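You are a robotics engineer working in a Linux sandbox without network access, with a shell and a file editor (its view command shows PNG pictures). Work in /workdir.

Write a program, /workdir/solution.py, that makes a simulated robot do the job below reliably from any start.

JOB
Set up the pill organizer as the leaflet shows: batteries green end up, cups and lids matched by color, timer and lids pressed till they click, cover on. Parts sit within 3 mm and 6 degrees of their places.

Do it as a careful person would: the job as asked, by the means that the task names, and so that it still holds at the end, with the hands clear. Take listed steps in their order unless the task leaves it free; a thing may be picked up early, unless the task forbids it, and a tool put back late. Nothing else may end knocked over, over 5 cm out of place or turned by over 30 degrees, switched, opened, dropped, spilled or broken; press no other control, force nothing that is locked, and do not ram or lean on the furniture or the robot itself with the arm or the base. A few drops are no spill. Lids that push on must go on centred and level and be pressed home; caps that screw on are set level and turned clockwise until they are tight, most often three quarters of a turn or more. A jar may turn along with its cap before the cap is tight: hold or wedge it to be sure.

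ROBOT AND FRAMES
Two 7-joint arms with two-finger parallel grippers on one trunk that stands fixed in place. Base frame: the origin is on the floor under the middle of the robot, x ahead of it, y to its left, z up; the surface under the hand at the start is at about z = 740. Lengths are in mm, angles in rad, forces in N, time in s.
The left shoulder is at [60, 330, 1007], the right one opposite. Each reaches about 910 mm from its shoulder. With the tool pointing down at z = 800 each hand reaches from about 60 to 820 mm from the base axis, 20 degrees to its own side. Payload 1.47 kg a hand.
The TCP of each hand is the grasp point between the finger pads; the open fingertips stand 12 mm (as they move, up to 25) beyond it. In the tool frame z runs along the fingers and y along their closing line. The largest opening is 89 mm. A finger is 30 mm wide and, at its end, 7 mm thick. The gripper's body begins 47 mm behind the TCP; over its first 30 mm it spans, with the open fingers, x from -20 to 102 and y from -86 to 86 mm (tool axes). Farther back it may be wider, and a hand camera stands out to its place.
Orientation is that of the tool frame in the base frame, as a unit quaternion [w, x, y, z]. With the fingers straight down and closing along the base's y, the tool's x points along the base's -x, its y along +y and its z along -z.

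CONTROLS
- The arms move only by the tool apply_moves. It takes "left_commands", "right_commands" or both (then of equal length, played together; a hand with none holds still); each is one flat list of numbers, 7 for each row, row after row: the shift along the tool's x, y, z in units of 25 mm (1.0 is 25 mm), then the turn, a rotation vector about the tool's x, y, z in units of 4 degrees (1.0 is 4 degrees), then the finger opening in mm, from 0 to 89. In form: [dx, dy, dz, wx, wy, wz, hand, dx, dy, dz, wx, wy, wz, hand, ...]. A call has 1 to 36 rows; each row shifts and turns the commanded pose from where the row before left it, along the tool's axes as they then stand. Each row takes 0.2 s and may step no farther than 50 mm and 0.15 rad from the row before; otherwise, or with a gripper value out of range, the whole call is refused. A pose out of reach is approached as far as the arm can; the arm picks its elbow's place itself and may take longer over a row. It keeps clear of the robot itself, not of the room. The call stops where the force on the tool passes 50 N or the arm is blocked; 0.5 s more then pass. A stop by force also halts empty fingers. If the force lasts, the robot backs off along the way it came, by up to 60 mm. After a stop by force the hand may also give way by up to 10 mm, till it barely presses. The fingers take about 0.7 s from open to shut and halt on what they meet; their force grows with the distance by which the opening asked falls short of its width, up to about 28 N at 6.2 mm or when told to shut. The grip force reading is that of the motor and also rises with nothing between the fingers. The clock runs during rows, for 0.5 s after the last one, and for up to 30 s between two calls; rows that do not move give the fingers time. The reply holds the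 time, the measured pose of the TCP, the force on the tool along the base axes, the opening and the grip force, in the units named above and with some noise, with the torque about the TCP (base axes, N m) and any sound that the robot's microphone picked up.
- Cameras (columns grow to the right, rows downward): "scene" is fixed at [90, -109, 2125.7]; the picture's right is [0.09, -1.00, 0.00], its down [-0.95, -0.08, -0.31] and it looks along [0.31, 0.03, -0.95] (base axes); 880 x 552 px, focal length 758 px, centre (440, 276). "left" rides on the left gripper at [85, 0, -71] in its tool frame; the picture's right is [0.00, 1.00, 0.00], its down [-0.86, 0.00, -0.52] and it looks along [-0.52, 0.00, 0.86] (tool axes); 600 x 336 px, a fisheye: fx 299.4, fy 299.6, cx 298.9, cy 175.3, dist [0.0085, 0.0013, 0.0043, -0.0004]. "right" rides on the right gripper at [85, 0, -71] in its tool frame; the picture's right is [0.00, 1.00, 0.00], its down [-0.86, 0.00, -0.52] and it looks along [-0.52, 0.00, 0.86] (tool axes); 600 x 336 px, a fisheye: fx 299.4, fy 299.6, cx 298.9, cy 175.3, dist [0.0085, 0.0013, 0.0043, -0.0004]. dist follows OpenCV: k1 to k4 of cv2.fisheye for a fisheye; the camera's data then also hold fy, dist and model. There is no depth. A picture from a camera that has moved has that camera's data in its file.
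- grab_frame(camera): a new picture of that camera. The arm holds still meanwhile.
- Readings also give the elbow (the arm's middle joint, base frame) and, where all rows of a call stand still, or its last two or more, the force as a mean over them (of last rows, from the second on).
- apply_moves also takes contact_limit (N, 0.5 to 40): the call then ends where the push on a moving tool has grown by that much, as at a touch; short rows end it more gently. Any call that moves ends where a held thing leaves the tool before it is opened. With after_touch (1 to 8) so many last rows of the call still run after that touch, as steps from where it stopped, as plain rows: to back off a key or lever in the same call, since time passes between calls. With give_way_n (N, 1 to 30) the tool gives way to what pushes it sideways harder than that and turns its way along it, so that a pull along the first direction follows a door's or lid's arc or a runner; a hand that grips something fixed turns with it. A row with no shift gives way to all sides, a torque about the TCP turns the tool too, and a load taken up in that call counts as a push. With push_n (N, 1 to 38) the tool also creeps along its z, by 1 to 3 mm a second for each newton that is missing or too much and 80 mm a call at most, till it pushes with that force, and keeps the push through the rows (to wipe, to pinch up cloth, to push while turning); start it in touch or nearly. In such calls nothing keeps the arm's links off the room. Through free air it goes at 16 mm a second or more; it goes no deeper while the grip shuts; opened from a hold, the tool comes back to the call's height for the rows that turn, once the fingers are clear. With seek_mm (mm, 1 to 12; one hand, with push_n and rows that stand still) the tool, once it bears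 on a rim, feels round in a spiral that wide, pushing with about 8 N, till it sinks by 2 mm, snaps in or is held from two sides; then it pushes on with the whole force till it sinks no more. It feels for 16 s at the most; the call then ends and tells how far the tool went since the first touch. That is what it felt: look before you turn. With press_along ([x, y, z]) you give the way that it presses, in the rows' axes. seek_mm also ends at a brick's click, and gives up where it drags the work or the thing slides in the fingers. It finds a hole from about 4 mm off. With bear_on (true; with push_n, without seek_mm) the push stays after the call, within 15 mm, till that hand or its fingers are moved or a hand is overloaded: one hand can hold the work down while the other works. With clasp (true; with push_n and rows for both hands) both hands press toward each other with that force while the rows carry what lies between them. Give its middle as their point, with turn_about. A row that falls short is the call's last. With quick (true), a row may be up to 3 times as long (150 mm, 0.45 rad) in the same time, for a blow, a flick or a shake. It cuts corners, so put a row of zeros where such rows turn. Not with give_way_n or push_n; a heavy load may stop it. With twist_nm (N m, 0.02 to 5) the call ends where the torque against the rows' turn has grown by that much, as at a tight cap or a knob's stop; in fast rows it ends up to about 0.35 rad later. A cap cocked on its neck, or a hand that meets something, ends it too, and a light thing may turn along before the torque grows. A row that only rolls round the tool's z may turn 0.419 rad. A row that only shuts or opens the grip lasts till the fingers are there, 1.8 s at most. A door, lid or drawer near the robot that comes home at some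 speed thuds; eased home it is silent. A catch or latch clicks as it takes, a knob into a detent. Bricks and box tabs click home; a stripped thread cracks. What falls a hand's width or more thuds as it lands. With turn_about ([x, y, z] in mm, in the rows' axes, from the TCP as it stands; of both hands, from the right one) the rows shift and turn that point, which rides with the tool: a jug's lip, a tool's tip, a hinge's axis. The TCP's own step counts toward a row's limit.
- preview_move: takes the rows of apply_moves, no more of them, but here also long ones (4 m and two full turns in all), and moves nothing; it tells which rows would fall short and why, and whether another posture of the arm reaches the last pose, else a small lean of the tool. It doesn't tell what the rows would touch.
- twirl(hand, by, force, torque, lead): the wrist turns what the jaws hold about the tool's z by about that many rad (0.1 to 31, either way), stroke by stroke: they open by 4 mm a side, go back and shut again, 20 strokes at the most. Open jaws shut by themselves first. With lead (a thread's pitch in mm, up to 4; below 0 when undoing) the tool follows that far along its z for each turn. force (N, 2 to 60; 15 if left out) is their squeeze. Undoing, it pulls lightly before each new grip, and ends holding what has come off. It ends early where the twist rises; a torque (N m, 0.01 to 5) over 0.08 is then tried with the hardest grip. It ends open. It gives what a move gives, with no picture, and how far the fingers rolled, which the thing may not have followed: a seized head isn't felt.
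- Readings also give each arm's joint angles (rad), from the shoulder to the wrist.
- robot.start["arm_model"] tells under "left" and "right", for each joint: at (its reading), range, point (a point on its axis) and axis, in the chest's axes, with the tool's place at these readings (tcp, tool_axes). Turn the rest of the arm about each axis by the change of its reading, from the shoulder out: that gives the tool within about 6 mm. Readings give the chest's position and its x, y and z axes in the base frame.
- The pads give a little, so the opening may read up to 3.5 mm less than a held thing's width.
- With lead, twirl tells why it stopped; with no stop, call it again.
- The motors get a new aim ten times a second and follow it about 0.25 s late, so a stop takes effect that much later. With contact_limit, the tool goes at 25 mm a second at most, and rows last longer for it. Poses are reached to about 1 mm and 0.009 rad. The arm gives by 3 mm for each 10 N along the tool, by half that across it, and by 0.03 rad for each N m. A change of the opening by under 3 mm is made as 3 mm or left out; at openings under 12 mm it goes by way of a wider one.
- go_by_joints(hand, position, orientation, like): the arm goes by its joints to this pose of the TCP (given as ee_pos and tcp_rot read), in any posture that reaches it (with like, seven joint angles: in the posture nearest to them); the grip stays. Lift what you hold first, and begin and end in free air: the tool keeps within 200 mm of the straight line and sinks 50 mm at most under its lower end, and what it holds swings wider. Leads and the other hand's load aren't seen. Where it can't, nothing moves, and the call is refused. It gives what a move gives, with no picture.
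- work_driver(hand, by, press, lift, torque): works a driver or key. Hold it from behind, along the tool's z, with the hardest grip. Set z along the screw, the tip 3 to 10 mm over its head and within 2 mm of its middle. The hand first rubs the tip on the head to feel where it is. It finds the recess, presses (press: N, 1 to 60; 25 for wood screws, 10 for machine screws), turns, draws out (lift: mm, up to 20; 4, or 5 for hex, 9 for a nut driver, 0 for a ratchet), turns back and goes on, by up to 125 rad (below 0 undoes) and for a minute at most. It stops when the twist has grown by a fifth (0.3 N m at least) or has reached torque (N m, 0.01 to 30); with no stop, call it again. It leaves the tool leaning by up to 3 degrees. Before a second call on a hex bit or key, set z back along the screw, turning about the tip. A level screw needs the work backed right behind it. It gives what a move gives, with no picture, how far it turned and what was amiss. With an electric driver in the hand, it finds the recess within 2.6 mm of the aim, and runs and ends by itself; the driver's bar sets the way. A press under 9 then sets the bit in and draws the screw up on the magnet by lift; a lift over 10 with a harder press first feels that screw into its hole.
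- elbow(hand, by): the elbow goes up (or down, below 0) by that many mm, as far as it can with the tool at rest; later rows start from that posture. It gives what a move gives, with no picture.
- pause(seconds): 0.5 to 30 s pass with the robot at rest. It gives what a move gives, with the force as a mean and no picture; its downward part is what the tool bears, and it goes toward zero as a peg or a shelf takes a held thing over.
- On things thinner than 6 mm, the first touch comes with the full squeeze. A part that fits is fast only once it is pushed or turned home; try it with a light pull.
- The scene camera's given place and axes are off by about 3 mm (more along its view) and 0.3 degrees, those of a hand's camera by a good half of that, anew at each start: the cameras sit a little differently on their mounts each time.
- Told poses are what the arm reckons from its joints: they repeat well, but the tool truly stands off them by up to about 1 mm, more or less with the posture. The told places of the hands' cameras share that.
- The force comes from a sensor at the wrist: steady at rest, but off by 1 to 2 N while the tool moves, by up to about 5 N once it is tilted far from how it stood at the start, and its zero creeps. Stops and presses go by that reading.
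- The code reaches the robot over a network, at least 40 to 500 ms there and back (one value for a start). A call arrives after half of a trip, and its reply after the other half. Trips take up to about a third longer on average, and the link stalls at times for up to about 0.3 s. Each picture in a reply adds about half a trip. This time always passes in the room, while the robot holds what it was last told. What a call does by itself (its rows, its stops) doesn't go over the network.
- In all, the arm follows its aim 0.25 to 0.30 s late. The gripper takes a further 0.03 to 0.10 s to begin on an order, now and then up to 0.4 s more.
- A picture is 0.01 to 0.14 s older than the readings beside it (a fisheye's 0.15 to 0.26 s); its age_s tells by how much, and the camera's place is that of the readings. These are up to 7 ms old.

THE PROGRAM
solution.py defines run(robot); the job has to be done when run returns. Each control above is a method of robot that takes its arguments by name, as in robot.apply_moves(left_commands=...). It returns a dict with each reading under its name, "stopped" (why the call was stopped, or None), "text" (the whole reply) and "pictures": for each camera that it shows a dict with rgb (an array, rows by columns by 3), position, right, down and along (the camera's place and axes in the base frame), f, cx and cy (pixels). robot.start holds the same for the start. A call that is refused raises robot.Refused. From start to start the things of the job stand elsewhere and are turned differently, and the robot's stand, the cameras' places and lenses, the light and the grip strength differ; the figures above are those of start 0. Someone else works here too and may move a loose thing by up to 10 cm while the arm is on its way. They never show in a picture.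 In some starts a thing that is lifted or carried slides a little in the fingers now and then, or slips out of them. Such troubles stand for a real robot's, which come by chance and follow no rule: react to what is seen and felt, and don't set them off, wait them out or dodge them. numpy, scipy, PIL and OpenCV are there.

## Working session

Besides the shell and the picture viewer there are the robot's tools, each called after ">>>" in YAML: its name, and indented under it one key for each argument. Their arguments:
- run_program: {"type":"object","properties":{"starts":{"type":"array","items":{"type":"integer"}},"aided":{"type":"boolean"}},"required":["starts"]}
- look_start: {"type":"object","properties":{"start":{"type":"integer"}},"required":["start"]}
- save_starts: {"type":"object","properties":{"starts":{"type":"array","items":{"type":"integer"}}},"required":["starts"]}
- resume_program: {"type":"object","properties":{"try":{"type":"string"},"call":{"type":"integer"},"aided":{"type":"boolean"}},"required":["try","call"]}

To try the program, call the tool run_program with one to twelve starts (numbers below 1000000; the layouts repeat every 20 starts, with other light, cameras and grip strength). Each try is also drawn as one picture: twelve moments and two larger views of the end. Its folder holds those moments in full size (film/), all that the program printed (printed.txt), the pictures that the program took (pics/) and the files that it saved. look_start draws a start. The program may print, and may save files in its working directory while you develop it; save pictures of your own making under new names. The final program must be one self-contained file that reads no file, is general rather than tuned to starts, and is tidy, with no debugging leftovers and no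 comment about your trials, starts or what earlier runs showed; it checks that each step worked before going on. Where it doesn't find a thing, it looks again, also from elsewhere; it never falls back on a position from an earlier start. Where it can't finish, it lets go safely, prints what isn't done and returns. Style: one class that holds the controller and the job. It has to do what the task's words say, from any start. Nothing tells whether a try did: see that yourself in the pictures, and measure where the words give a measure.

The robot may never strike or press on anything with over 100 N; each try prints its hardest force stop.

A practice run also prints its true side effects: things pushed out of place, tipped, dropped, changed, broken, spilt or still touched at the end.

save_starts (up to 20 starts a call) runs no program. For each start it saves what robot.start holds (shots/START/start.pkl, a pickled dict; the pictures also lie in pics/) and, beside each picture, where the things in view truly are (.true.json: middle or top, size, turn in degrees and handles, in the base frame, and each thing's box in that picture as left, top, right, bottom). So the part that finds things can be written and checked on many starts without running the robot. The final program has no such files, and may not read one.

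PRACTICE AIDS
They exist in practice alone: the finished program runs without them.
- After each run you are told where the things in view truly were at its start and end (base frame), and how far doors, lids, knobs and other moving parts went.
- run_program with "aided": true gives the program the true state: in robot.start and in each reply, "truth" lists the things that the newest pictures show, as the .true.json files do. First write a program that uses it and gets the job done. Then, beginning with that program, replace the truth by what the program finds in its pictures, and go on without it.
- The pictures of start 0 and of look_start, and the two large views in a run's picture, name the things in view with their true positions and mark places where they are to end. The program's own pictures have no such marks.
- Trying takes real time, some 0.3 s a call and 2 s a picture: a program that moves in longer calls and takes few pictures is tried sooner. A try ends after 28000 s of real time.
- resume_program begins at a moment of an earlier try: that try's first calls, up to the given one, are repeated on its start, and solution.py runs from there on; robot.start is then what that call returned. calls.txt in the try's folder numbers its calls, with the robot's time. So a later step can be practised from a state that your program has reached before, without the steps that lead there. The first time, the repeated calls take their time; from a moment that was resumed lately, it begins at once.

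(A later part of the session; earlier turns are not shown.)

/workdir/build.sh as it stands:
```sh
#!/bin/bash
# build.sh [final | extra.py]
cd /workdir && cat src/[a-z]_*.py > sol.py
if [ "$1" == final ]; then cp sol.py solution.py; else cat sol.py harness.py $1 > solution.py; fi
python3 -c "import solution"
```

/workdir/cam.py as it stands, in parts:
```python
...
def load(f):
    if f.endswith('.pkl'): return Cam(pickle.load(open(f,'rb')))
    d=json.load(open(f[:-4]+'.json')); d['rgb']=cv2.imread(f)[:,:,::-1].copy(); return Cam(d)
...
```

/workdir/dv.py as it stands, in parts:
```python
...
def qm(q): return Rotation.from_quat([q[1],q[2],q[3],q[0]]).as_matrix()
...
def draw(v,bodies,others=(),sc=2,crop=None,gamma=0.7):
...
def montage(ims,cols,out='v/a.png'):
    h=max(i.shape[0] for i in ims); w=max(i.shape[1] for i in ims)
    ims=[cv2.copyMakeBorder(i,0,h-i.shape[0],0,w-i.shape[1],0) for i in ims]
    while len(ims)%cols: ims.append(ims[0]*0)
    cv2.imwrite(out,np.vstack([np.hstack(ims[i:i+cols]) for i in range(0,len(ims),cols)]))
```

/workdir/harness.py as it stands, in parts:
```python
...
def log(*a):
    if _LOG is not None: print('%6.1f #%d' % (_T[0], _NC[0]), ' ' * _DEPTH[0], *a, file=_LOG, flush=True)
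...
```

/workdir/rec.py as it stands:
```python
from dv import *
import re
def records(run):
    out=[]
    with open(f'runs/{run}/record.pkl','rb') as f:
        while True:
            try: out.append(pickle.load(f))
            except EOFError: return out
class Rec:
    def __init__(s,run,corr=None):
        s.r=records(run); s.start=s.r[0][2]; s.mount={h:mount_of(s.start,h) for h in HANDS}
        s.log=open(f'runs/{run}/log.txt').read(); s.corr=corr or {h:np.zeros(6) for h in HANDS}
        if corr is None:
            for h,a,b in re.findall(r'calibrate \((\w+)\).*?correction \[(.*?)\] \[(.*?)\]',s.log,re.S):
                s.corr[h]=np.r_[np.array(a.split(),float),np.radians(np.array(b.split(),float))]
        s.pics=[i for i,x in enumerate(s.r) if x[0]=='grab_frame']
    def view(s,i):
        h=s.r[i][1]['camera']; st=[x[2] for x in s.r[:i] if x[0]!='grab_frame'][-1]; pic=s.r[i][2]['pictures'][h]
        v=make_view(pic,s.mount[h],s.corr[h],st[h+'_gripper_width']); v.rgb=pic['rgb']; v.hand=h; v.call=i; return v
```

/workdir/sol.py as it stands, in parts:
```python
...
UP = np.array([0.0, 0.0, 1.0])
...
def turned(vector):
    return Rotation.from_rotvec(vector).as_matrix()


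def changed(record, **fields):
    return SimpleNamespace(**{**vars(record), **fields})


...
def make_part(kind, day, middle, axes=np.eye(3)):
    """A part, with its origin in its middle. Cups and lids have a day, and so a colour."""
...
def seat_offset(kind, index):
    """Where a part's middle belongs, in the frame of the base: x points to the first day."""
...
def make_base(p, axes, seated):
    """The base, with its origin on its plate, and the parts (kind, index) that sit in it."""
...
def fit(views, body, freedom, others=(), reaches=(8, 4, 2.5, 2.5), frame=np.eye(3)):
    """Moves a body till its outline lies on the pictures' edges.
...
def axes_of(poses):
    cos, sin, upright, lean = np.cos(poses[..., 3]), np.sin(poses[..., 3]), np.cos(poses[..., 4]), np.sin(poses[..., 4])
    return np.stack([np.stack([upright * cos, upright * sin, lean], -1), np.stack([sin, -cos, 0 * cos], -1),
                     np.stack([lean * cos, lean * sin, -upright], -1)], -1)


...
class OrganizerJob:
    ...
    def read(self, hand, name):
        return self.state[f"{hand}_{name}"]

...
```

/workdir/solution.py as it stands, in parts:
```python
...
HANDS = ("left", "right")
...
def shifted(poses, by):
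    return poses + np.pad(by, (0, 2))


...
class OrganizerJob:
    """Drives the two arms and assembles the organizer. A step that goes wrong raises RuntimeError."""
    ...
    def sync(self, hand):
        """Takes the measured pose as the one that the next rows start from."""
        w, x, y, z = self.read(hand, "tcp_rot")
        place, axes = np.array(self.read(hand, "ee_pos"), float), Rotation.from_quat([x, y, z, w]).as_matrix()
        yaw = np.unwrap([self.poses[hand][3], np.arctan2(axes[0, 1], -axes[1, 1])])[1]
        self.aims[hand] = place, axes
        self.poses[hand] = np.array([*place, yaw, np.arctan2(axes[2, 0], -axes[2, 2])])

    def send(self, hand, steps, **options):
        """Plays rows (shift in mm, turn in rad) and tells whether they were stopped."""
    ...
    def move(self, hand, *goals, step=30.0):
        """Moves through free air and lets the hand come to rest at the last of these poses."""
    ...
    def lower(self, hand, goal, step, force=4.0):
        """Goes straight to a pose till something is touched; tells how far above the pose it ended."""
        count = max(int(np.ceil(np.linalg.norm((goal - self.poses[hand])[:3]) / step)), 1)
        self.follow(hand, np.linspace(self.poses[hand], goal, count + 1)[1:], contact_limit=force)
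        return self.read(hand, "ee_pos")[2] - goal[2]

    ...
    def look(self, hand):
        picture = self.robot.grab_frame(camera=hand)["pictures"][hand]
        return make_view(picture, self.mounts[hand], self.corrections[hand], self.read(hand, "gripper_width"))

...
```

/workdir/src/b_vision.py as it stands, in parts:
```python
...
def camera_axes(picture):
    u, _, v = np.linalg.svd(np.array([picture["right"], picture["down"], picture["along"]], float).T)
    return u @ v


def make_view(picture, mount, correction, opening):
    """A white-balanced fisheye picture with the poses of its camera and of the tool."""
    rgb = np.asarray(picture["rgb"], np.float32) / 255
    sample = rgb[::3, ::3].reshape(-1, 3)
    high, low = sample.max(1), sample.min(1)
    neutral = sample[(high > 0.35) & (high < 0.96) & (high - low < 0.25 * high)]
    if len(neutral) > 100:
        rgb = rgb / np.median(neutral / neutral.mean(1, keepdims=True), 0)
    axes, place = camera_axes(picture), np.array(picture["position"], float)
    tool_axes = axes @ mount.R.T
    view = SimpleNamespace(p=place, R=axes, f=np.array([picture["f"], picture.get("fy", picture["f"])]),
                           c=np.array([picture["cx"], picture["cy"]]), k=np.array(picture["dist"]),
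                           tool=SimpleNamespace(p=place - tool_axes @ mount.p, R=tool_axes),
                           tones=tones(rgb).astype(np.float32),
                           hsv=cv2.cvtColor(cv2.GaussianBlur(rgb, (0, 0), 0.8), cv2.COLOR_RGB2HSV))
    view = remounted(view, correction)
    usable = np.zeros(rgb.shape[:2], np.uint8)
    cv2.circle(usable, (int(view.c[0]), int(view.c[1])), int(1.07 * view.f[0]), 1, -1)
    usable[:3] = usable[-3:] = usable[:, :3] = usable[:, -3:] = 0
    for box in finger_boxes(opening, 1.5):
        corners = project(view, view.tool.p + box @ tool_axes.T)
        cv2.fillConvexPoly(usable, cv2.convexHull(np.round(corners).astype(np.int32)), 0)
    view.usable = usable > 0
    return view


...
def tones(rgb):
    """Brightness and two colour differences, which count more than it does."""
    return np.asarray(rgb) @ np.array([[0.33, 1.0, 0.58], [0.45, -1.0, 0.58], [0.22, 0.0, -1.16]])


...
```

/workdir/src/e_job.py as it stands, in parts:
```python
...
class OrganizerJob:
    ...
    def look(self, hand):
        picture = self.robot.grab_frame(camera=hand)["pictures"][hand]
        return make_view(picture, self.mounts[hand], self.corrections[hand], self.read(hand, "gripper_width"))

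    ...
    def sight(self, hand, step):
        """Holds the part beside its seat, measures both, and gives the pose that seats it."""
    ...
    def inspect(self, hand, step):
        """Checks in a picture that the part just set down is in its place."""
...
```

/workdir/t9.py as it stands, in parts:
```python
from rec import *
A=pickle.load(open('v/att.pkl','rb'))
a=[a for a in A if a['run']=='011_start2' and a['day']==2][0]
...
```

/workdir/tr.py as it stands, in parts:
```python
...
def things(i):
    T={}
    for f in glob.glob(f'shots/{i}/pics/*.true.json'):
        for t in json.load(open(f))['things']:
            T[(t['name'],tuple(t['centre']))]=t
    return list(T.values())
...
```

View /workdir/v/a.png

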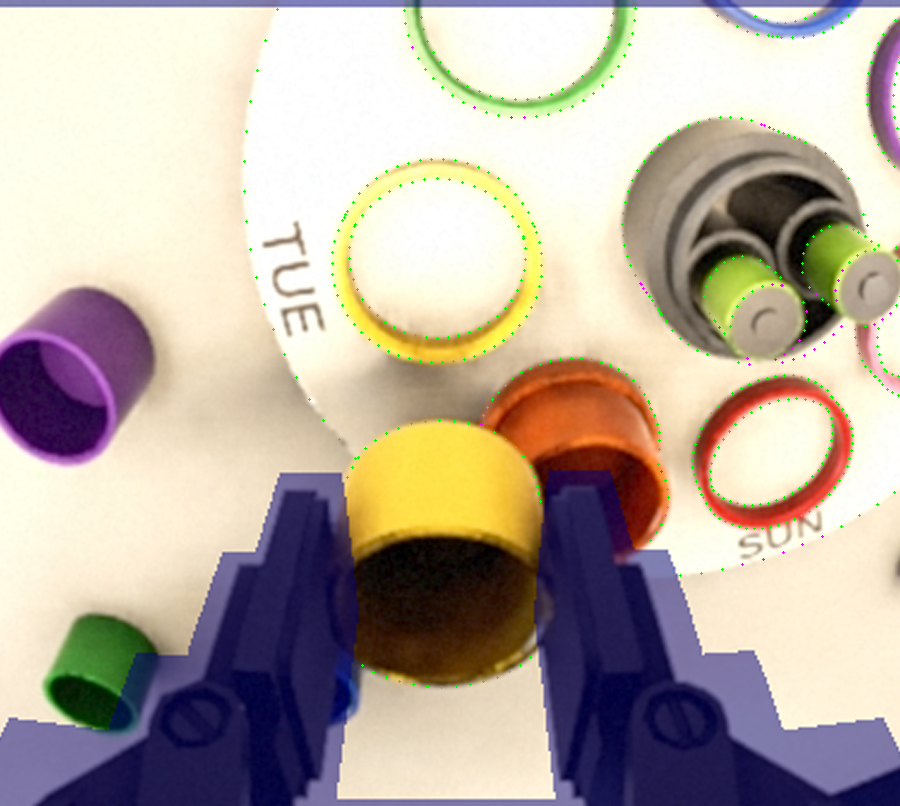

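```bash
cd /workdir && cat > t10.py <<'EOF'
from rec import *
from scipy.optimize import minimize
A=pickle.load(open('v/att.pkl','rb'))
res=[];cur=None
for a in A:
    if a['run']!=cur: R=Rec(a['run']); cur=a['run']
    v=R.view(a['sight']); pv=[R.view(c) for c in a['picks']]
    pre=R.log.split('#%d '%a['sight'])[0]
    seated=[(k,int(i)) for k,i in re.findall(r'> inspect \(\w+, \((\w+), (\d)',pre)]
    yaw=np.radians(-90)
    b0=max((fit([v],make_base(a['base'],turned(UP*np.radians(y)),seated),(1,1,1,0,0,0.05),reaches=(6,3)) for y in (-98,-94,-90)),key=lambda b:b.score)
    cup=make_part('cup',a['day'],v.tool.p+v.tool.R@a['held']); cup.R=v.tool.R@pv[1].tool.R.T
    fr=axes_of(a['goal']*[1,1,1,1,0])
    H={}; B={}
    H['pin']=fit([v],cup,(1,1,0),[b0],(4,2.5),fr)
    H['z.5']=fit([v],cup,(1,1,.5),[b0],(4,2.5),fr)
    H['zfree']=fit([v],cup,(2,1,2),[b0],(4,2.5,2.5),fr)
    part=make_part('cup',a['day'],a['part']); t=pv[1].tool
    for name,views,f in (('pick2',pv[:2],(2,2,.5)),('pick2free',pv[:2],(2,2,3)),('pick1free',pv[1:2],(2,2,3)),('pick2pin',pv[:2],(2,2,0))):
        p0=changed(part,p=np.r_[part.p[:2],755.]); s=fit(views,p0,f,(),(4,2.5,2.5))
        q=(s.p-t.p)@t.R; H[name]=changed(cup,p=v.tool.p+v.tool.R@q)
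        H[name+'+g']=fit([v],H[name],(1,1,0),[b0],(4,2.5),fr)
    B['free']=fit([v],b0,(3,3,1.5,0,0,0.03),[H['pin']],(4,2.5))
    B['pin']=fit([v],changed(b0,p=np.r_[b0.p[:2],754.]),(3,3,0,0,0,0.03),[H['pin']],(4,2.5))
    B['tilt']=fit([v],b0,(3,3,1.5,0.006,0.006,0.03),[H['pin']],(4,2.5))
    seats={k:b.p+b.R@seat_offset('cup',a['day']) for k,b in B.items()}
    for k in ('free','pin'):
        b=B[k]; ring=changed(b,pieces=b.pieces[3+a['day']:4+a['day']]); rest=changed(b,pieces=np.delete(b.pieces,3+a['day'],0))
        ring=fit([v],ring,(1,1,0),[rest,H['pin']],(2.5,2.5)); seats['ring'+k]=ring.p+ring.R@seat_offset('cup',a['day'])
    res.append(dict(a=a,fr=fr,seats=seats,H={k:a['pos']+a['R']@(((h.p-15*h.R[:,2])-v.tool.p)@v.tool.R) for k,h in H.items()}))
pickle.dump(res,open('v/est.pkl','wb'))
EOF
cat > t11.py <<'EOF'
from rec import *
from scipy.optimize import minimize
res=pickle.load(open('v/est.pkl','rb')); y=np.array([not r['a']['rim'] for r in res]); out=[]
for hk in res[0]['H']:
    for bk in res[0]['seats']:
        d=np.array([((r['H'][hk]-r['seats'][bk])@r['fr'])[:2] for r in res])
        def nll(t):
            z=(t[2]-np.linalg.norm(d-t[:2],axis=1))/np.exp(t[3]); return np.sum(np.logaddexp(0,-z*np.where(y,1,-1)))
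        m=min((minimize(nll,[*d[y].mean(0),c,-1.5],method='Nelder-Mead') for c in(.5,1)),key=lambda m:m.fun)
        out.append((m.fun,hk,bk,m.x[:3],np.exp(m.x[3]),d[y].mean(0),d[y].std(0)))
print(len(y),y.sum())
out.sort(key=lambda o:o[0])
for o in out[:12]+[o for o in out if o[1:3]==('pin','free')]: print('%.1f %s %s'%o[:3],o[3],'s%.2f'%o[4],o[5],o[6])
EOF
time python3 t10.py && python3 t11.py
```

```text
141 62
94.5 pin tilt [ 3.65e+06 -8.90e+08  8.90e+08] s167.80 [ 1.57 -1.11] [73.08 62.34]
94.5 zfree ringpin [ 7.09e+06 -9.87e+08  9.87e+08] s168.33 [ 1.07 -1.11] [73.31 62.5 ]
94.5 z.5 ringpin [-4.57e+07 -1.05e+09  1.05e+09] s168.69 [ 1.2 -1.1] [73.25 62.49]
94.5 pin free [-6.99e+07 -1.74e+09  1.74e+09] s168.20 [ 1.59 -1.07] [73.09 62.29]
94.5 z.5 free [   86.55 -3020.7   2991.07] s165.81 [ 1.52 -1.08] [73.09 62.29]
94.5 pin ringfree [ 4.95e+07 -1.04e+09  1.04e+09] s168.84 [ 1.43 -1.08] [73.14 62.63]
94.5 zfree pin [ 6.76e+07 -1.02e+09  1.02e+09] s168.19 [ 1.22 -1.12] [73.27 62.26]
94.5 pick2pin+g tilt [   320.05 -42489.99  42460.06] s168.64 [ 1.53 -1.07] [73.09 62.39]
94.5 zfree free [ 1.59e+08 -2.20e+09  2.21e+09] s168.50 [ 1.38 -1.08] [73.15 62.29]
94.5 pick1free+g free [  1470822.04 -42050243.37  42075927.42] s168.51 [ 1.62 -1.03] [73.09 62.33]
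94.5 pick1free+g ringpin [  -227.97 -25039.84  25010.03] s170.16 [ 1.31 -1.06] [73.24 62.53]
94.5 pick2free+g ringpin [-8.82e+07 -2.07e+09  2.07e+09] s169.23 [ 1.27 -1.07] [73.2  62.53]
94.5 pin free [-6.99e+07 -1.74e+09  1.74e+09] s168.20 [ 1.59 -1.07] [73.09 62.29]
real	0m53.808s
user	0m52.525s
sys	0m1.014s
```

```bash
cd /workdir && sed -i 's/for y in (-98,-94,-90)/for y in (172,176,180)/' t10.py && python3 t10.py && python3 t11.py
```

```text
141 62
77.6 pin free [16843292.67 -2956401.61 17100783.8 ] s0.34 [0.5  0.07] [0.43 0.4 ]
78.3 pick2+g free [1.26 0.34 1.  ] s0.36 [0.5  0.11] [0.41 0.37]
78.7 pin ringfree [14024840.7    189867.   14026125.44] s0.37 [0.53 0.06] [0.44 0.39]
79.4 pick2+g ringfree [1.28 0.35 0.99] s0.37 [0.52 0.1 ] [0.42 0.36]
79.4 pin tilt [31.25 -5.16 31.33] s0.36 [0.46 0.06] [0.43 0.39]
79.5 pin pin [13875946.84   514454.87 13885479.97] s0.38 [0.5  0.06] [0.44 0.41]
79.7 pick2pin+g free [1.19 0.35 0.95] s0.44 [0.48 0.11] [0.46 0.38]
80.0 pick2+g tilt [1.22 0.31 0.98] s0.37 [0.46 0.1 ] [0.41 0.37]
80.2 pick2pin+g ringfree [1.21 0.32 0.94] s0.44 [0.5 0.1] [0.46 0.37]
80.8 pick2+g pin [1.34 0.34 1.07] s0.40 [0.5 0.1] [0.42 0.4 ]
80.8 pick2pin+g tilt [1.16 0.32 0.94] s0.45 [0.44 0.1 ] [0.45 0.37]
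81.0 pin ringpin [18483382.58 -1736678.38 18564791.09] s0.40 [0.53 0.06] [0.45 0.39]
77.6 pin free [16843292.67 -2956401.61 17100783.8 ] s0.34 [0.5  0.07] [0.43 0.4 ]
```

```bash
cd /workdir && cat > t12.py <<'EOF'
from rec import *
res=pickle.load(open('v/est.pkl','rb'))
for hk in res[0]['H']:
    d=np.array([((r['H'][hk]-r['H']['pin'])@r['fr']) for r in res]); print(hk,d.mean(0),d.std(0))
for bk in res[0]['seats']:
    d=np.array([((r['seats'][bk]-r['seats']['free'])@r['fr']) for r in res]); print(bk,d.mean(0),d.std(0))
# inspection offsets in the tool frame
num=lambda s:np.array(re.findall(r'-?\d+\.?\d*',s),float)
for kind in('cup','lid','timer','battery','cover'):
  D=[]
  for f in glob.glob('runs/011_*/log.txt'):
    for blk in re.split(r'(?=^.*> fit_part)',open(f).read(),flags=re.M)[1:]:
        m=re.search(r'fit base.*? d \[(.*?)\]\n.*fit '+kind+r'.* s(\S+)/(\d+) d \[(.*?)\]\n.*< inspect',blk)
        if m:
            g=num(re.findall(r'< sight \[(.*?)\]',blk)[-1]); fr=axes_of(g*[1,1,1,1,0]); D.append([*(num(m[1])@fr),*(num(m[4])@fr)[:2]])
  D=np.array(D); print(kind,len(D),D.mean(0),D.std(0))
print([ (t['name'],t.get('size')) for t in json.load(open(glob.glob('shots/0/**/*scene.true.json',recursive=True)[0]))['things']][:2] if 0 else '')
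EOF
python3 t12.py; cat tr.py | head -12; python3 -c "
from tr import *
seen=set()
for t in things(0):
    n=t.get('name') or t.get('what')
    if n not in seen: seen.add(n); print(t)
" | cut -c1-200
```

```text
pin [0. 0. 0.] [0. 0. 0.]
z.5 [-0.03  0.    0.04] [0.13 0.04 0.16]
zfree [-0.05 -0.    0.06] [0.45 0.07 0.54]
pick2 [-0.17 -0.06 -0.  ] [0.61 0.68 0.01]
pick2+g [ 0.01  0.02 -0.  ] [0.16 0.15 0.01]
pick2free [-0.14 -0.06 -0.08] [0.65 0.68 0.36]
pick2free+g [ 0.03  0.02 -0.08] [0.25 0.18 0.36]
pick1free [-0.1   0.01 -0.06] [0.64 0.7  0.36]
pick1free+g [ 0.02  0.02 -0.06] [0.26 0.18 0.36]
pick2pin [-0.22 -0.06  0.09] [0.62 0.68 0.34]
pick2pin+g [-0.03  0.    0.09] [0.32 0.16 0.34]
free [0. 0. 0.] [0. 0. 0.]
pin [-0.01  0.01  0.06] [0.07 0.06 0.28]
tilt [ 0.03  0.   -0.02] [0.05 0.04 0.15]
ringfree [-0.03  0.01  0.  ] [0.05 0.04 0.  ]
ringpin [-0.04  0.01  0.06] [0.1  0.04 0.28]
cup 73 [-0.02 -0.03 -0.09 -0.04 -0.07] [0.22 0.22 0.29 0.39 0.34]
lid 64 [-0.07 -0.04  0.33  0.8   0.  ] [0.22 0.25 0.42 0.34 0.3 ]
timer 1 [-1.88 -1.09  0.13  0.86  0.05] [0. 0. 0. 0. 0.]
battery 24 [-0.02 -0.   -0.2   0.15  0.26] [0.19 0.21 0.2  1.1  0.61]
cover 12 [ 0.22  0.08  0.42 -0.19 -0.13] [0.13 0.19 0.3  0.63 0.83]

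import json,pickle,glob,numpy as np
def things(i):
    T={}
    for f in glob.glob(f'shots/{i}/pics/*.true.json'):
        for t in json.load(open(f))['things']:
            T[(t['name'],tuple(t['centre']))]=t
    return list(T.values())
if __name__=='__main__':
  from collections import defaultdict
  R=defaultdict(list)
  for i in range(20):
    d=pickle.load(open(f'shots/{i}/start.pkl','rb'))
{'name': 'pill organizer base', 'centre': [537.0, -19.0, 762.0], 'size': [216.0, 216.0, 44.0], 'yaw': -88.0, 'tilt': 0, 'foot_top_z': [740.0, 784.0], 'box': [53, 48, 190, 204]}
{'name': 'day cup', 'centre': [326.0, 151.0, 755.0], 'size': [38.0, 38.0, 30.0], 'yaw': -83.0, 'tilt': 0, 'foot_top_z': [740.0, 770.0], 'box': [189, -68, 238, -23]}
{'name': 'timer battery', 'centre': [558.0, 215.0, 765.0], 'size': [14.0, 14.0, 50.0], 'yaw': 41.0, 'tilt': 0, 'foot_top_z': [740.0, 791.0], 'box': [272, 141, 286, 169]}
{'name': 'dust cover', 'centre': [669.0, -332.0, 784.0], 'size': [187.0, 187.0, 88.0], 'yaw': -100.0, 'tilt': 0, 'foot_top_z': [740.0, 828.0], 'box': [-26, 162, 59, 263]}
{'name': 'day lid', 'centre': [491.0, -414.0, 747.0], 'size': [40.0, 40.0, 14.0], 'yaw': 38.0, 'tilt': 0, 'foot_top_z': [740.0, 754.0], 'box': [-41, 116, -24, 140]}
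```

```bash
cd /workdir && cat > snap.py <<'EOF'
"""snap.py RUN CALL [CALL...]: replays a run offline and saves the job's state as it stood after each call."""
import sys,pickle,importlib.util,copy,os
run=sys.argv[1]; want=sorted(map(int,sys.argv[2:]))
spec=importlib.util.spec_from_file_location('old',f'runs/{run}/solution.py'); m=importlib.util.module_from_spec(spec); spec.loader.exec_module(m)
f=open(f'runs/{run}/record.pkl','rb'); os.makedirs('snaps',exist_ok=True)
class Done(BaseException): pass
jobs=[]; init=m.OrganizerJob.__init__
def new(self,r): jobs.append(self); init(self,r)
m.OrganizerJob.__init__=new
class Fake:
    class Refused(Exception): pass
    def __init__(s): s.start=pickle.load(f)[2]; s.n=0
    def __getattr__(s,name):
        def call(**k):
            if s.n in want:
                st={k:v for k,v in vars(jobs[0]).items() if k!='robot'}; st['start']=s.start
                pickle.dump(st,open(f'snaps/{run}_{s.n}.pkl','wb')); print('saved',s.n)
                if s.n==want[-1]: raise Done
            n,kk,o=pickle.load(f); s.n+=1
            assert n==name,(s.n,n,name)
            return o
        return call
try: getattr(m,'DEV',lambda r:m.OrganizerJob(r).run())(Fake())
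except Done: pass
EOF
cat >> harness.py <<'EOF'
def restore(robot, name):
    st = _pk.load(open('/workdir/snaps/%s.pkl' % name, 'rb')); live = robot.start
    robot.start = st.pop('start'); job = OrganizerJob(robot); vars(job).update(st)
    if 'left_ee_pos' in live: job.state = live
    for hand in HANDS: job.sync(hand)
    _NC[0] = int(name.split('_')[-1])
    return job
EOF
sed -i '/^ATTEMPTS = 3/d' harness.py
time python3 snap.py 011_start2 161; grep -n "#161 " runs/011_start2/log.txt | cut -c1-150; sed -n '160,163p' runs/011_start2/calls.txt | cut -c1-120
cat > x_probe.py <<'EOF'
def DEV(robot):
    job = restore(robot, '011_start2_161'); h = 'left'
    goal = GOAL
    fr = axes_of(goal * [1, 1, 1, 1, 0]); out = []
    def still():
        job.send(h, np.zeros((3, 6))); job.sync(h)
        return np.array(job.read(h, 'ee_pos')), np.array(job.read(h, 'mean force')), np.array(job.read(h, 'ft_torque'))
    for dx, dy in [(0, 0), (1, 0), (-1, 0), (0, 1), (0, -1), (1, 1), (1, -1), (-1, 1), (-1, -1), (2, 0), (0, 2), (0, -2), (-2, 0)]:
        g = shifted(goal, fr @ [dx, dy, 0])
        job.move(h, shifted(g, UP * 9))
        p0, f0, t0 = still(); job.look(h)
        gap = job.lower(h, shifted(g, UP * 2), 1.5) + 2
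        p1 = np.array(job.read(h, 'ee_pos')); s = ''
        if gap > 4:
            job.send(h, [[*(-UP * 2.5) @ job.aims[h][1], 0, 0, 0]])
            p2, f, t = still(); f = f - f0; t = (t - t0) * 1000; rz = -40
            r = np.array([(rz * f[0] - t[1]) / f[2], (t[0] + rz * f[1]) / f[2], 0])
            s = 'pressed %s F %s r %s' % ((p2 - goal[:3]) @ fr, f @ fr, (r @ fr)[:2])
        print((dx, dy), 'above', ((p0 - goal[:3]) @ fr)[:2], 'end', (p1 - goal[:3]) @ fr, s)
        job.move(h, shifted(job.poses[h], UP * (goal[2] + 9 - job.poses[h][2])))
EOF
```

```text
timer it does not go into its place
timer it does not go into its place
saved 161
397: 415.6 #161    . apply l 9  [499.0, -82.9, 804.9] w 37.1 F [-0.1, 0.0, -0.2] j [ 0.5  0.6  0.3  1.6 -0.2  0.9  0.1] 
398: 415.6 #161    > seat (left, (cup, 0), [499.02 -83.15 793.86  -0.75  -0.  ])
399: 415.6 #161     > lower (left, [499.02 -83.15 791.36  -0.75  -0.  ], 2.00)
160 412.8 s grab_frame
161 415.6 s apply_moves
162 417.3 s apply_moves
163 419.5 s apply_moves
real	0m27.841s
user	0m27.729s
sys	0m0.509s
```

```bash
cd /workdir && sed -i 's/goal = GOAL/goal = np.array([499.02, -83.15, 793.86, job.poses[h][3], 0.0])/' x_probe.py && ./build.sh x_probe.py
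```

```text
(no output)
```

>>> resume_program:
  try: "011_start2"
  call: 161

```text
start 2: the program ran to its end; ended at 532 s after 85 calls; force stops 0; side effects: po cup sun is still touched; picture: runs/012_start2/film.png
truly, at the start (base frame, mm): pill organizer base middle [569.0, -80.0, 762.0], turned -92.0 degrees; day cup middle [384.0, 261.0, 755.0], turned -31.0 degrees; day cup middle [521.0, 276.0, 755.0], turned 79.0 degrees; day cup middle [401.0, 74.0, 755.0], turned -137.0 degrees; day cup middle [495.0, 155.0, 755.0], turned -97.0 degrees; day cup middle [478.0, 74.0, 755.0], turned -80.0 degrees; day cup middle [596.0, 77.0, 755.0], turned -84.0 degrees; day cup middle [750.0, 21.0, 755.0], turned -83.0 degrees; timer battery middle [413.0, 147.0, 765.0], turned 115.0 degrees; timer battery middle [715.0, -98.0, 765.0], turned -160.0 degrees; dust cover middle [645.0, -381.0, 784.0], turned -97.0 degrees; day lid middle [500.0, -531.0, 747.0], turned 26.0 degrees; day lid middle [737.0, -174.0, 747.0], turned -93.0 degrees; day lid middle [474.0, -238.0, 747.0], turned 83.0 degrees; day lid middle [403.0, -445.0, 747.0], turned -23.0 degrees; day lid middle [654.0, -236.0, 747.0], turned -92.0 degrees
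truly, at the end (base frame, mm): pill organizer base middle [564.0, -84.0, 762.0], turned -92.0 degrees; day cup middle [497.0, -81.0, 778.0], turned -61.0 degrees; day cup middle [521.0, 276.0, 755.0], turned 79.0 degrees; day cup middle [401.0, 74.0, 755.0], turned -137.0 degrees; day cup middle [495.0, 155.0, 755.0], turned -97.0 degrees; day cup middle [478.0, 74.0, 755.0], turned -80.0 degrees; day cup middle [596.0, 77.0, 755.0], turned -84.0 degrees; day cup middle [750.0, 21.0, 755.0], turned -83.0 degrees; timer battery middle [563.0, -95.0, 779.0], turned 103.0 degrees; timer battery middle [564.0, -74.0, 779.0], turned -91.0 degrees; dust cover middle [645.0, -381.0, 784.0], turned -97.0 degrees; day lid middle [500.0, -531.0, 747.0], turned 26.0 degrees; day lid middle [737.0, -174.0, 747.0], turned -93.0 degrees; day lid middle [474.0, -238.0, 747.0], turned 83.0 degrees; day lid middle [403.0, -445.0, 747.0], turned -23.0 degrees; day lid middle [654.0, -236.0, 747.0], turned -92.0 degrees
(0, 0) above [0.09 0.12] end [-0.11 -0.38 -5.74] pressed [-0.03 -0.59 -5.64] F [-1.98 -0.61 -3.18] r [22.27 18.77]
(1, 0) above [ 1.51 -0.11] end [ 0.51  0.28 -6.54] pressed [ 0.59  0.07 -6.34] F [-2.   -0.5  -3.31] r [ 4.62 16.05]
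(-1, 0) above [ 0.12 -0.73] end [-1.38 -0.28 -1.64] 
(0, 1) above [0.12 1.47] end [-0.05  0.12 -6.24] pressed [ 0.3   0.2  -6.34] F [-2.72 -1.52 -3.84] r [10.02 11.59]
(0, -1) above [ 0.32 -0.65] end [ 0.18 -0.65 -6.14] pressed [ 0.18 -0.65 -5.94] F [-2.11  0.1  -3.67] r [15.31 -1.36]
(1, 1) above [0.79 0.15] end [ 0.7   0.78 -6.74] pressed [ 0.85  0.64 -6.74] F [-2.06 -0.48 -3.24] r [14.52  7.71]
(1, -1) above [ 1.04 -0.91] end [ 1.04 -0.91 -6.54] pressed [ 1.11 -0.83 -6.44] F [-2.42  0.16 -3.24] r [ 19.38 -13.27]
(-1, 1) above [-1.08  1.22] end [-0.91  0.23 -5.44] pressed [-0.98  0.3  -3.84] F [ 0.48 -2.52 -0.7 ] r [-34.84  53.06]
(-1, -1) above [-0.94 -0.83] end [-1.44 -0.77 -1.84] 
(2, 0) above [1.91 0.61] end [ 1.51 -0.11 -7.24] pressed [ 1.51  0.03 -7.14] F [-2.37 -0.31 -3.42] r [21.37  9.62]
(0, 2) above [0.87 2.27] end [ 0.41  1.19 -7.04] pressed [ 0.48  1.13 -6.84] F [-2.24 -1.6  -4.12] r [18.44 11.99]
(0, -2) above [-0.15 -1.16] end [ 0.27 -1.   -6.14] pressed [ 0.32 -0.65 -5.84] F [-2.22  0.28 -3.19] r [ 19.58 -21.47]
(-2, 0) above [-2.17 -0.09] end [-1.74 -0.08 -2.14] 
sim 532 s real 177 s pics 13
```

```bash
cd /workdir && cat > t13.py <<'EOF'
from rec import *
st=pickle.load(open('snaps/011_start2_161.pkl','rb')); R0=Rec('011_start2')
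R=Rec.__new__(Rec); R.r=records('012_start2'); R.mount=R0.mount; R.corr=R0.corr; R.pics=[i for i,x in enumerate(R.r) if x[0]=='grab_frame']
print(R0.corr['left'][:3],np.degrees(R0.corr['left'][3:]))
goal=np.array([499.02,-83.15,793.86,-0.75,0]); fr=axes_of(goal); held=st['held']['left']; base=st['base']
print('held',held.p,np.degrees(held.R[:,2]))
seat0=base.p+base.R@seat_offset('cup',0)
for v in [R0.view(c) for c in (158,160)]+[R.view(c) for c in R.pics[:3]]:
    cup=changed(held,p=v.tool.p+v.tool.R@held.p,R=v.tool.R@held.R); s=''
    for f in((2,2,0),(2,2,2),(2,2,0,0,0.05),(2,2,1,0,0.05)):
        c=fit([v],cup,f,[base],(4,2.5,2.5),fr); s+=' %s l%.1f %.2f/%d|'%(((c.p-15*c.R[:,2]-(cup.p-15*cup.R[:,2]))@fr),np.degrees(c.R[:,2]@fr[:,0]),c.score,c.count)
    b=fit([v],base,(3,3,1.5,0,0,0.03),[cup],(4,2.5,2.5))
    print(v.call,s,'seat',(b.p+b.R@seat_offset('cup',0)-seat0)@fr,'%.2f'%b.score)
v=R.view(R.pics[0]); v2=R0.view(155); v3=R0.view(160)
ims=[]
for w in (v2,v3,v):
    cup=changed(held,p=w.tool.p+w.tool.R@held.p,R=w.tool.R@held.R)
    ims.append(draw(w,[cup,base],[cup,base],sc=2.6,crop=(cup.p,72)))
montage(ims,3)
EOF
python3 t13.py
```

```text
[ 1.25 -0.88  1.8 ] [-0.36  0.02  0.15]
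held [-0.58 -0.89 25.05] [  0.27  -0.09 -57.3 ]
158  [-0.05 -0.04  0.  ] l0.4 0.82/37| [-0.2   0.07  0.23] l0.4 0.82/37| [ 0.06 -0.07 -0.  ] l-0.4 0.82/36| [-0.09  0.03  0.21] l-0.3 0.82/36| seat [0. 0. 0.] 0.00
160  [-0.01 -0.01  0.  ] l0.3 0.82/37| [-0.13 -0.01  0.13] l0.3 0.82/37| [-0.01 -0.01  0.  ] l0.3 0.82/37| [-0.1  -0.01  0.12] l0.2 0.82/37| seat [-0.01 -0.01  0.18] 0.91
3  [ 0.11 -0.12  0.  ] l0.3 0.56/26| [-0.07 -0.13  0.13] l0.3 0.56/26| [ 0.14 -0.12  0.  ] l0.0 0.56/26| [ 0.04 -0.12  0.07] l0.1 0.56/26| seat [ 0.05  0.15 -0.16] 0.88
10  [ 0.08 -0.11  0.  ] l-0.1 0.65/15| [ 0.04 -0.11  0.03] l-0.1 0.65/15| [ 0.09 -0.11 -0.  ] l-0.1 0.65/15| [ 0.07 -0.11  0.02] l-0.1 0.65/15| seat [ 0.14  0.19 -0.29] 0.90
17  [ 0.07 -0.12  0.  ] l0.3 0.52/25| [-0.27 -0.12  0.25] l0.3 0.56/28| [ 0.08 -0.12  0.  ] l0.3 0.52/25| [-0.09 -0.12  0.13] l0.3 0.51/27| seat [ 0.19  0.33 -0.15] 0.89
```

View /workdir/v/a.png

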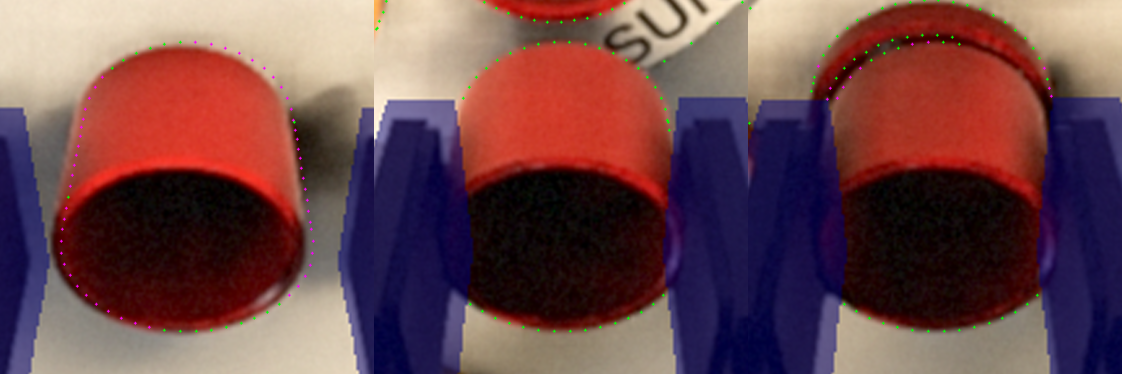

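```bash
cd /workdir && cat >> t13.py <<'EOF'
ims=[]
for c in (R.pics[0],R.pics[8]):
    w=R.view(c); cup=changed(held,p=w.tool.p+w.tool.R@held.p,R=w.tool.R@held.R)
    b=fit([w],base,(3,3,1.5,0,0,0.03),[cup],(4,2.5,2.5)); w.usable[:]=True
    print(c,(w.tool.p-goal[:3])@fr,(np.array(R.r[c-1][2]['left_ee_pos'])-goal[:3])@fr,(b.p+b.R@seat_offset('cup',0)-seat0)@fr,R.r[c][2]['pictures']['left'].get('age_s'))
    im=draw(w,[],[],sc=5,crop=(seat0-UP*10,62),gamma=0.5); ims.append(im[80:400])
montage(ims,2)
EOF
python3 t13.py | tail -2; python3 - <<'EOF'
import sys; sys.path.insert(0,'/workdir')
import os; os.chdir('/workdir')
from rec import *
fr=axes_of(np.array([0,0,0,-0.75,0]))
for i,(n,k,o) in enumerate(records('012_start2')[:8]):
    if n=='apply_moves': print(i,len(k['left_commands'])//7,(np.array(o['left_ee_pos'])-[499.02,-83.15,793.86])@fr,np.degrees(Rotation.from_matrix(fr.T@qm(o['left_tcp_rot'])).as_rotvec()),np.array(o['left_ft_force'])@fr)
EOF
```

```text
3 [ 0.87  1.07 -9.24] [ 0.09  0.12 -9.34] [ 0.05  0.15 -0.16] 0.204
57 [-0.06  0.23 -8.31] [-0.94 -0.83 -8.44] [ 0.41  0.91 -0.01] 0.187
1 5 [ 0.09  0.12 -9.34] [-0.04 -0.11  0.21] [-0.09  0.49  0.  ]
2 3 [ 0.09  0.12 -9.34] [-0.04 -0.11  0.21] [-0.16  0.56 -0.2 ]
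4 5 [-0.11 -0.38 -5.74] [ 0.02 -0.26  0.21] [-0.29  0.13  0.1 ]
5 1 [-0.03 -0.45 -5.84] [-0.04 -0.11  0.35] [-2.26 -0.22 -3.  ]
6 3 [-0.03 -0.59 -5.64] [-0.04 -0.11  0.21] [-2.33 -0.15 -3.  ]
7 5 [-0.41  0.18 -7.24] [-0.04 -0.11  0.21] [-0.16  0.42  0.3 ]
```

View /workdir/v/a.png

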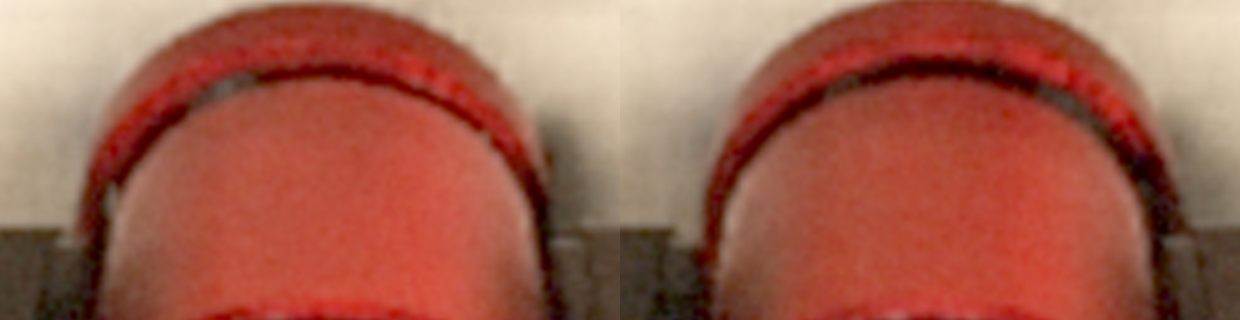

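```bash
cd /workdir && cat > t14.py <<'EOF'
from rec import *
for run in ['011_start2','011_start8','011_start13','011_start7','010_start0']:
    R=Rec(run)
    for h in HANDS:
        M=[]
        for i in R.pics:
            if R.r[i][1]['camera']!=h: continue
            st=[x[2] for x in R.r[:i] if x[0]!='grab_frame'][-1]; pic=R.r[i][2]['pictures'][h]
            M.append((np.array(pic['position'])-st[h+'_ee_pos'])@qm(st[h+'_tcp_rot']))
        print(run,h,'start',R.mount[h].p,'later',np.mean(M,0),np.std(M,0))
print(R.r[R.pics[0]][2].keys(), {k:v for k,v in R.r[R.pics[0]][2]['pictures']['right'].items() if k!='rgb'})
EOF
python3 t14.py
```

```text
011_start2 left start [ 84.8   -0.73 -71.4 ] later [ 85.62   0.49 -71.25] [0.21 0.22 0.23]
011_start2 right start [ 85.3  -0.6 -71. ] later [ 84.73   0.31 -71.19] [0.24 0.25 0.17]
011_start8 left start [ 84.94   0.07 -71.13] later [ 86.09  -0.1  -70.95] [0.2  0.26 0.23]
011_start8 right start [ 84.9   -0.76 -71.3 ] later [ 85.18   0.41 -71.05] [0.3  0.21 0.2 ]
011_start13 left start [ 84.9   -0.46 -71.  ] later [ 85.33   0.36 -71.15] [0.22 0.23 0.18]
011_start13 right start [ 85.26  -0.46 -70.97] later [ 84.78   0.12 -71.04] [0.2  0.23 0.2 ]
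011_start7 left start [ 85.3   0.3 -71.3] later [ 84.75  -0.13 -71.23] [0.25 0.27 0.2 ]
011_start7 right start [ 84.9   0.4 -71. ] later [ 85.31  -0.32 -71.02] [0.26 0.24 0.19]
010_start0 left start [ 85.06   0.4  -71.17] later [ 85.12  -0.4  -71.2 ] [0.32 0.21 0.22]
010_start0 right start [ 84.9  -0.1 -71. ] later [ 85.42   0.16 -70.99] [0.21 0.23 0.26]
dict_keys(['stopped', 'text', 'taken', 'pictures']) {'position': array([ 478.5, -331.3, 1078.9]), 'right': array([-0.01, -1.  , -0.  ]), 'down': array([-0.9 ,  0.  ,  0.43]), 'along': array([-0.43,  0.01, -0.9 ]), 'f': 299.4, 'cx': 298.9, 'cy': 175.3, 'fy': 299.6, 'dist': array([ 0.01,  0.  ,  0.  , -0.  ]), 'model': 'fisheye', 'age_s': 0.158}
```

```bash
cd /workdir && python3 - <<'EOF'
s=open('src/b_vision.py').read()
s=s.replace('def make_view(picture, mount, correction, opening):','def make_view(picture, tcp, opening, mount, correction):')
old=s[s.index('    axes, place = camera_axes(picture)'):s.index('                           tones=tones(rgb)')]
new='''    axes = camera_axes(picture)
    tool = SimpleNamespace(p=np.array(tcp, float), R=axes @ mount.R.T)
    view = SimpleNamespace(p=tool.p + tool.R @ mount.p, R=axes, tool=tool, k=np.array(picture["dist"]),
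                           f=np.array([picture["f"], picture["fy"]]), c=np.array([picture["cx"], picture["cy"]]),
'''
s=s.replace(old,new).replace('view.tool.p + box @ tool_axes.T','tool.p + box @ tool.R.T')
open('src/b_vision.py','w').write(s)
s=open('src/e_job.py').read()
s=s.replace('make_view(picture, self.mounts[hand], self.corrections[hand], self.read(hand, "gripper_width"))','make_view(picture, self.read(hand, "ee_pos"), self.read(hand, "gripper_width"), self.mounts[hand],\n                         self.corrections[hand])')
open('src/e_job.py','w').write(s)
s=open('rec.py').read()
s=s.replace("make_view(pic,s.mount[h],s.corr[h],st[h+'_gripper_width'])","make_view(pic,st[h+'_ee_pos'],st[h+'_gripper_width'],s.mount[h],s.corr[h])")
s=s.replace("        s.pics=[i","""        s.pics=[i""")
s+='''    def recal(s):
        """corrections for the new make_view"""
        num=lambda t:np.array(re.findall(r'-?\\d+\\.?\\d*',t),float)
        for h,blk in re.findall(r'> calibrate \\((\\w+)\\)(.*?)correction',s.log,re.S):
            s.corr[h]=np.zeros(6); vs=[s.view(int(c)) for c in re.findall(r'#(\\d+)\\s+pic',blk)]
            p=num(re.search(r'fit base\\[(.*?)\\]',blk)[1])
            b=max((fit(vs,make_base(p,turned(UP*np.radians(y)),[]),(5,5,0,0,0,0.05,2,2,2,.008,.008,.008),reaches=(10,6,3,2.5)) for y in (173,179)),key=lambda b:b.score)
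            s.corr[h]=b.correction; s.base=b
        return s
'''
open('rec.py','w').write(s)
EOF
./build.sh && cat > t15.py <<'EOF'
from rec import *
num=lambda s:np.array(re.findall(r'-?\d+\.?\d*',s),float)
data=[];C={}
for run in sorted(glob.glob('runs/011_*')):
    R=Rec(run[5:]).recal(); C[run[5:]]=R.corr; done=set()
    for blk in re.split(r'(?=^.*> fit_part)',R.log,flags=re.M)[1:]:
        kind,idx=re.search(r'fit_part \(\((\w+), (\d)',blk).groups()
        if '> pick' not in blk or (kind,idx) in done: continue
        done.add((kind,idx)); pk=blk.split('> place')[0].split('> pick')[1]
        pics=[int(c) for c in re.findall(r'#(\d+)\s+pic',pk)]
        if len(pics)<2: continue
        p=num(re.search(r'fit \w+\[(.*?)\]',pk)[1]); sp=re.search(r'> sight.*?#(\d+)\s+pic',blk,re.S); ip=re.search(r'> inspect.*?#(\d+)\s+pic.*?fit base\[(.*?)\]',blk,re.S)
        data.append(dict(run=run[5:],kind=kind,day=int(idx),pics=pics,p=p,sight=int(sp[1]) if sp else None,insp=(int(ip[1]),num(ip[2])) if ip else None))
pickle.dump((data,C),open('v/picks.pkl','wb'))
ims=[]
for kind,sel in(('timer',0),('lid',3),('lid',6)):
    d=[d for d in data if d['kind']==kind and d['run']=='011_start3' and d['day']==sel][0]; R=Rec(d['run'],C[d['run']]); vs=[R.view(c) for c in d['pics'][:2]]
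    part=make_part(kind,d['day'],d['p']); part.pieces=part.pieces[:1 if kind=='timer' else None]; part=fit(vs[:1],part,(2,2,0),(),(5,3))
    ims+=[draw(vs[0],[part],sc=3.6,crop=(part.p,50)),draw(vs[1],[part],sc=2.5,crop=(part.p,72))]
montage([ims[i] for i in(0,2,4,1,3,5)],3)
EOF
time python3 t15.py
```

```text
real	0m10.530s
user	0m9.428s
sys	0m1.210s
```

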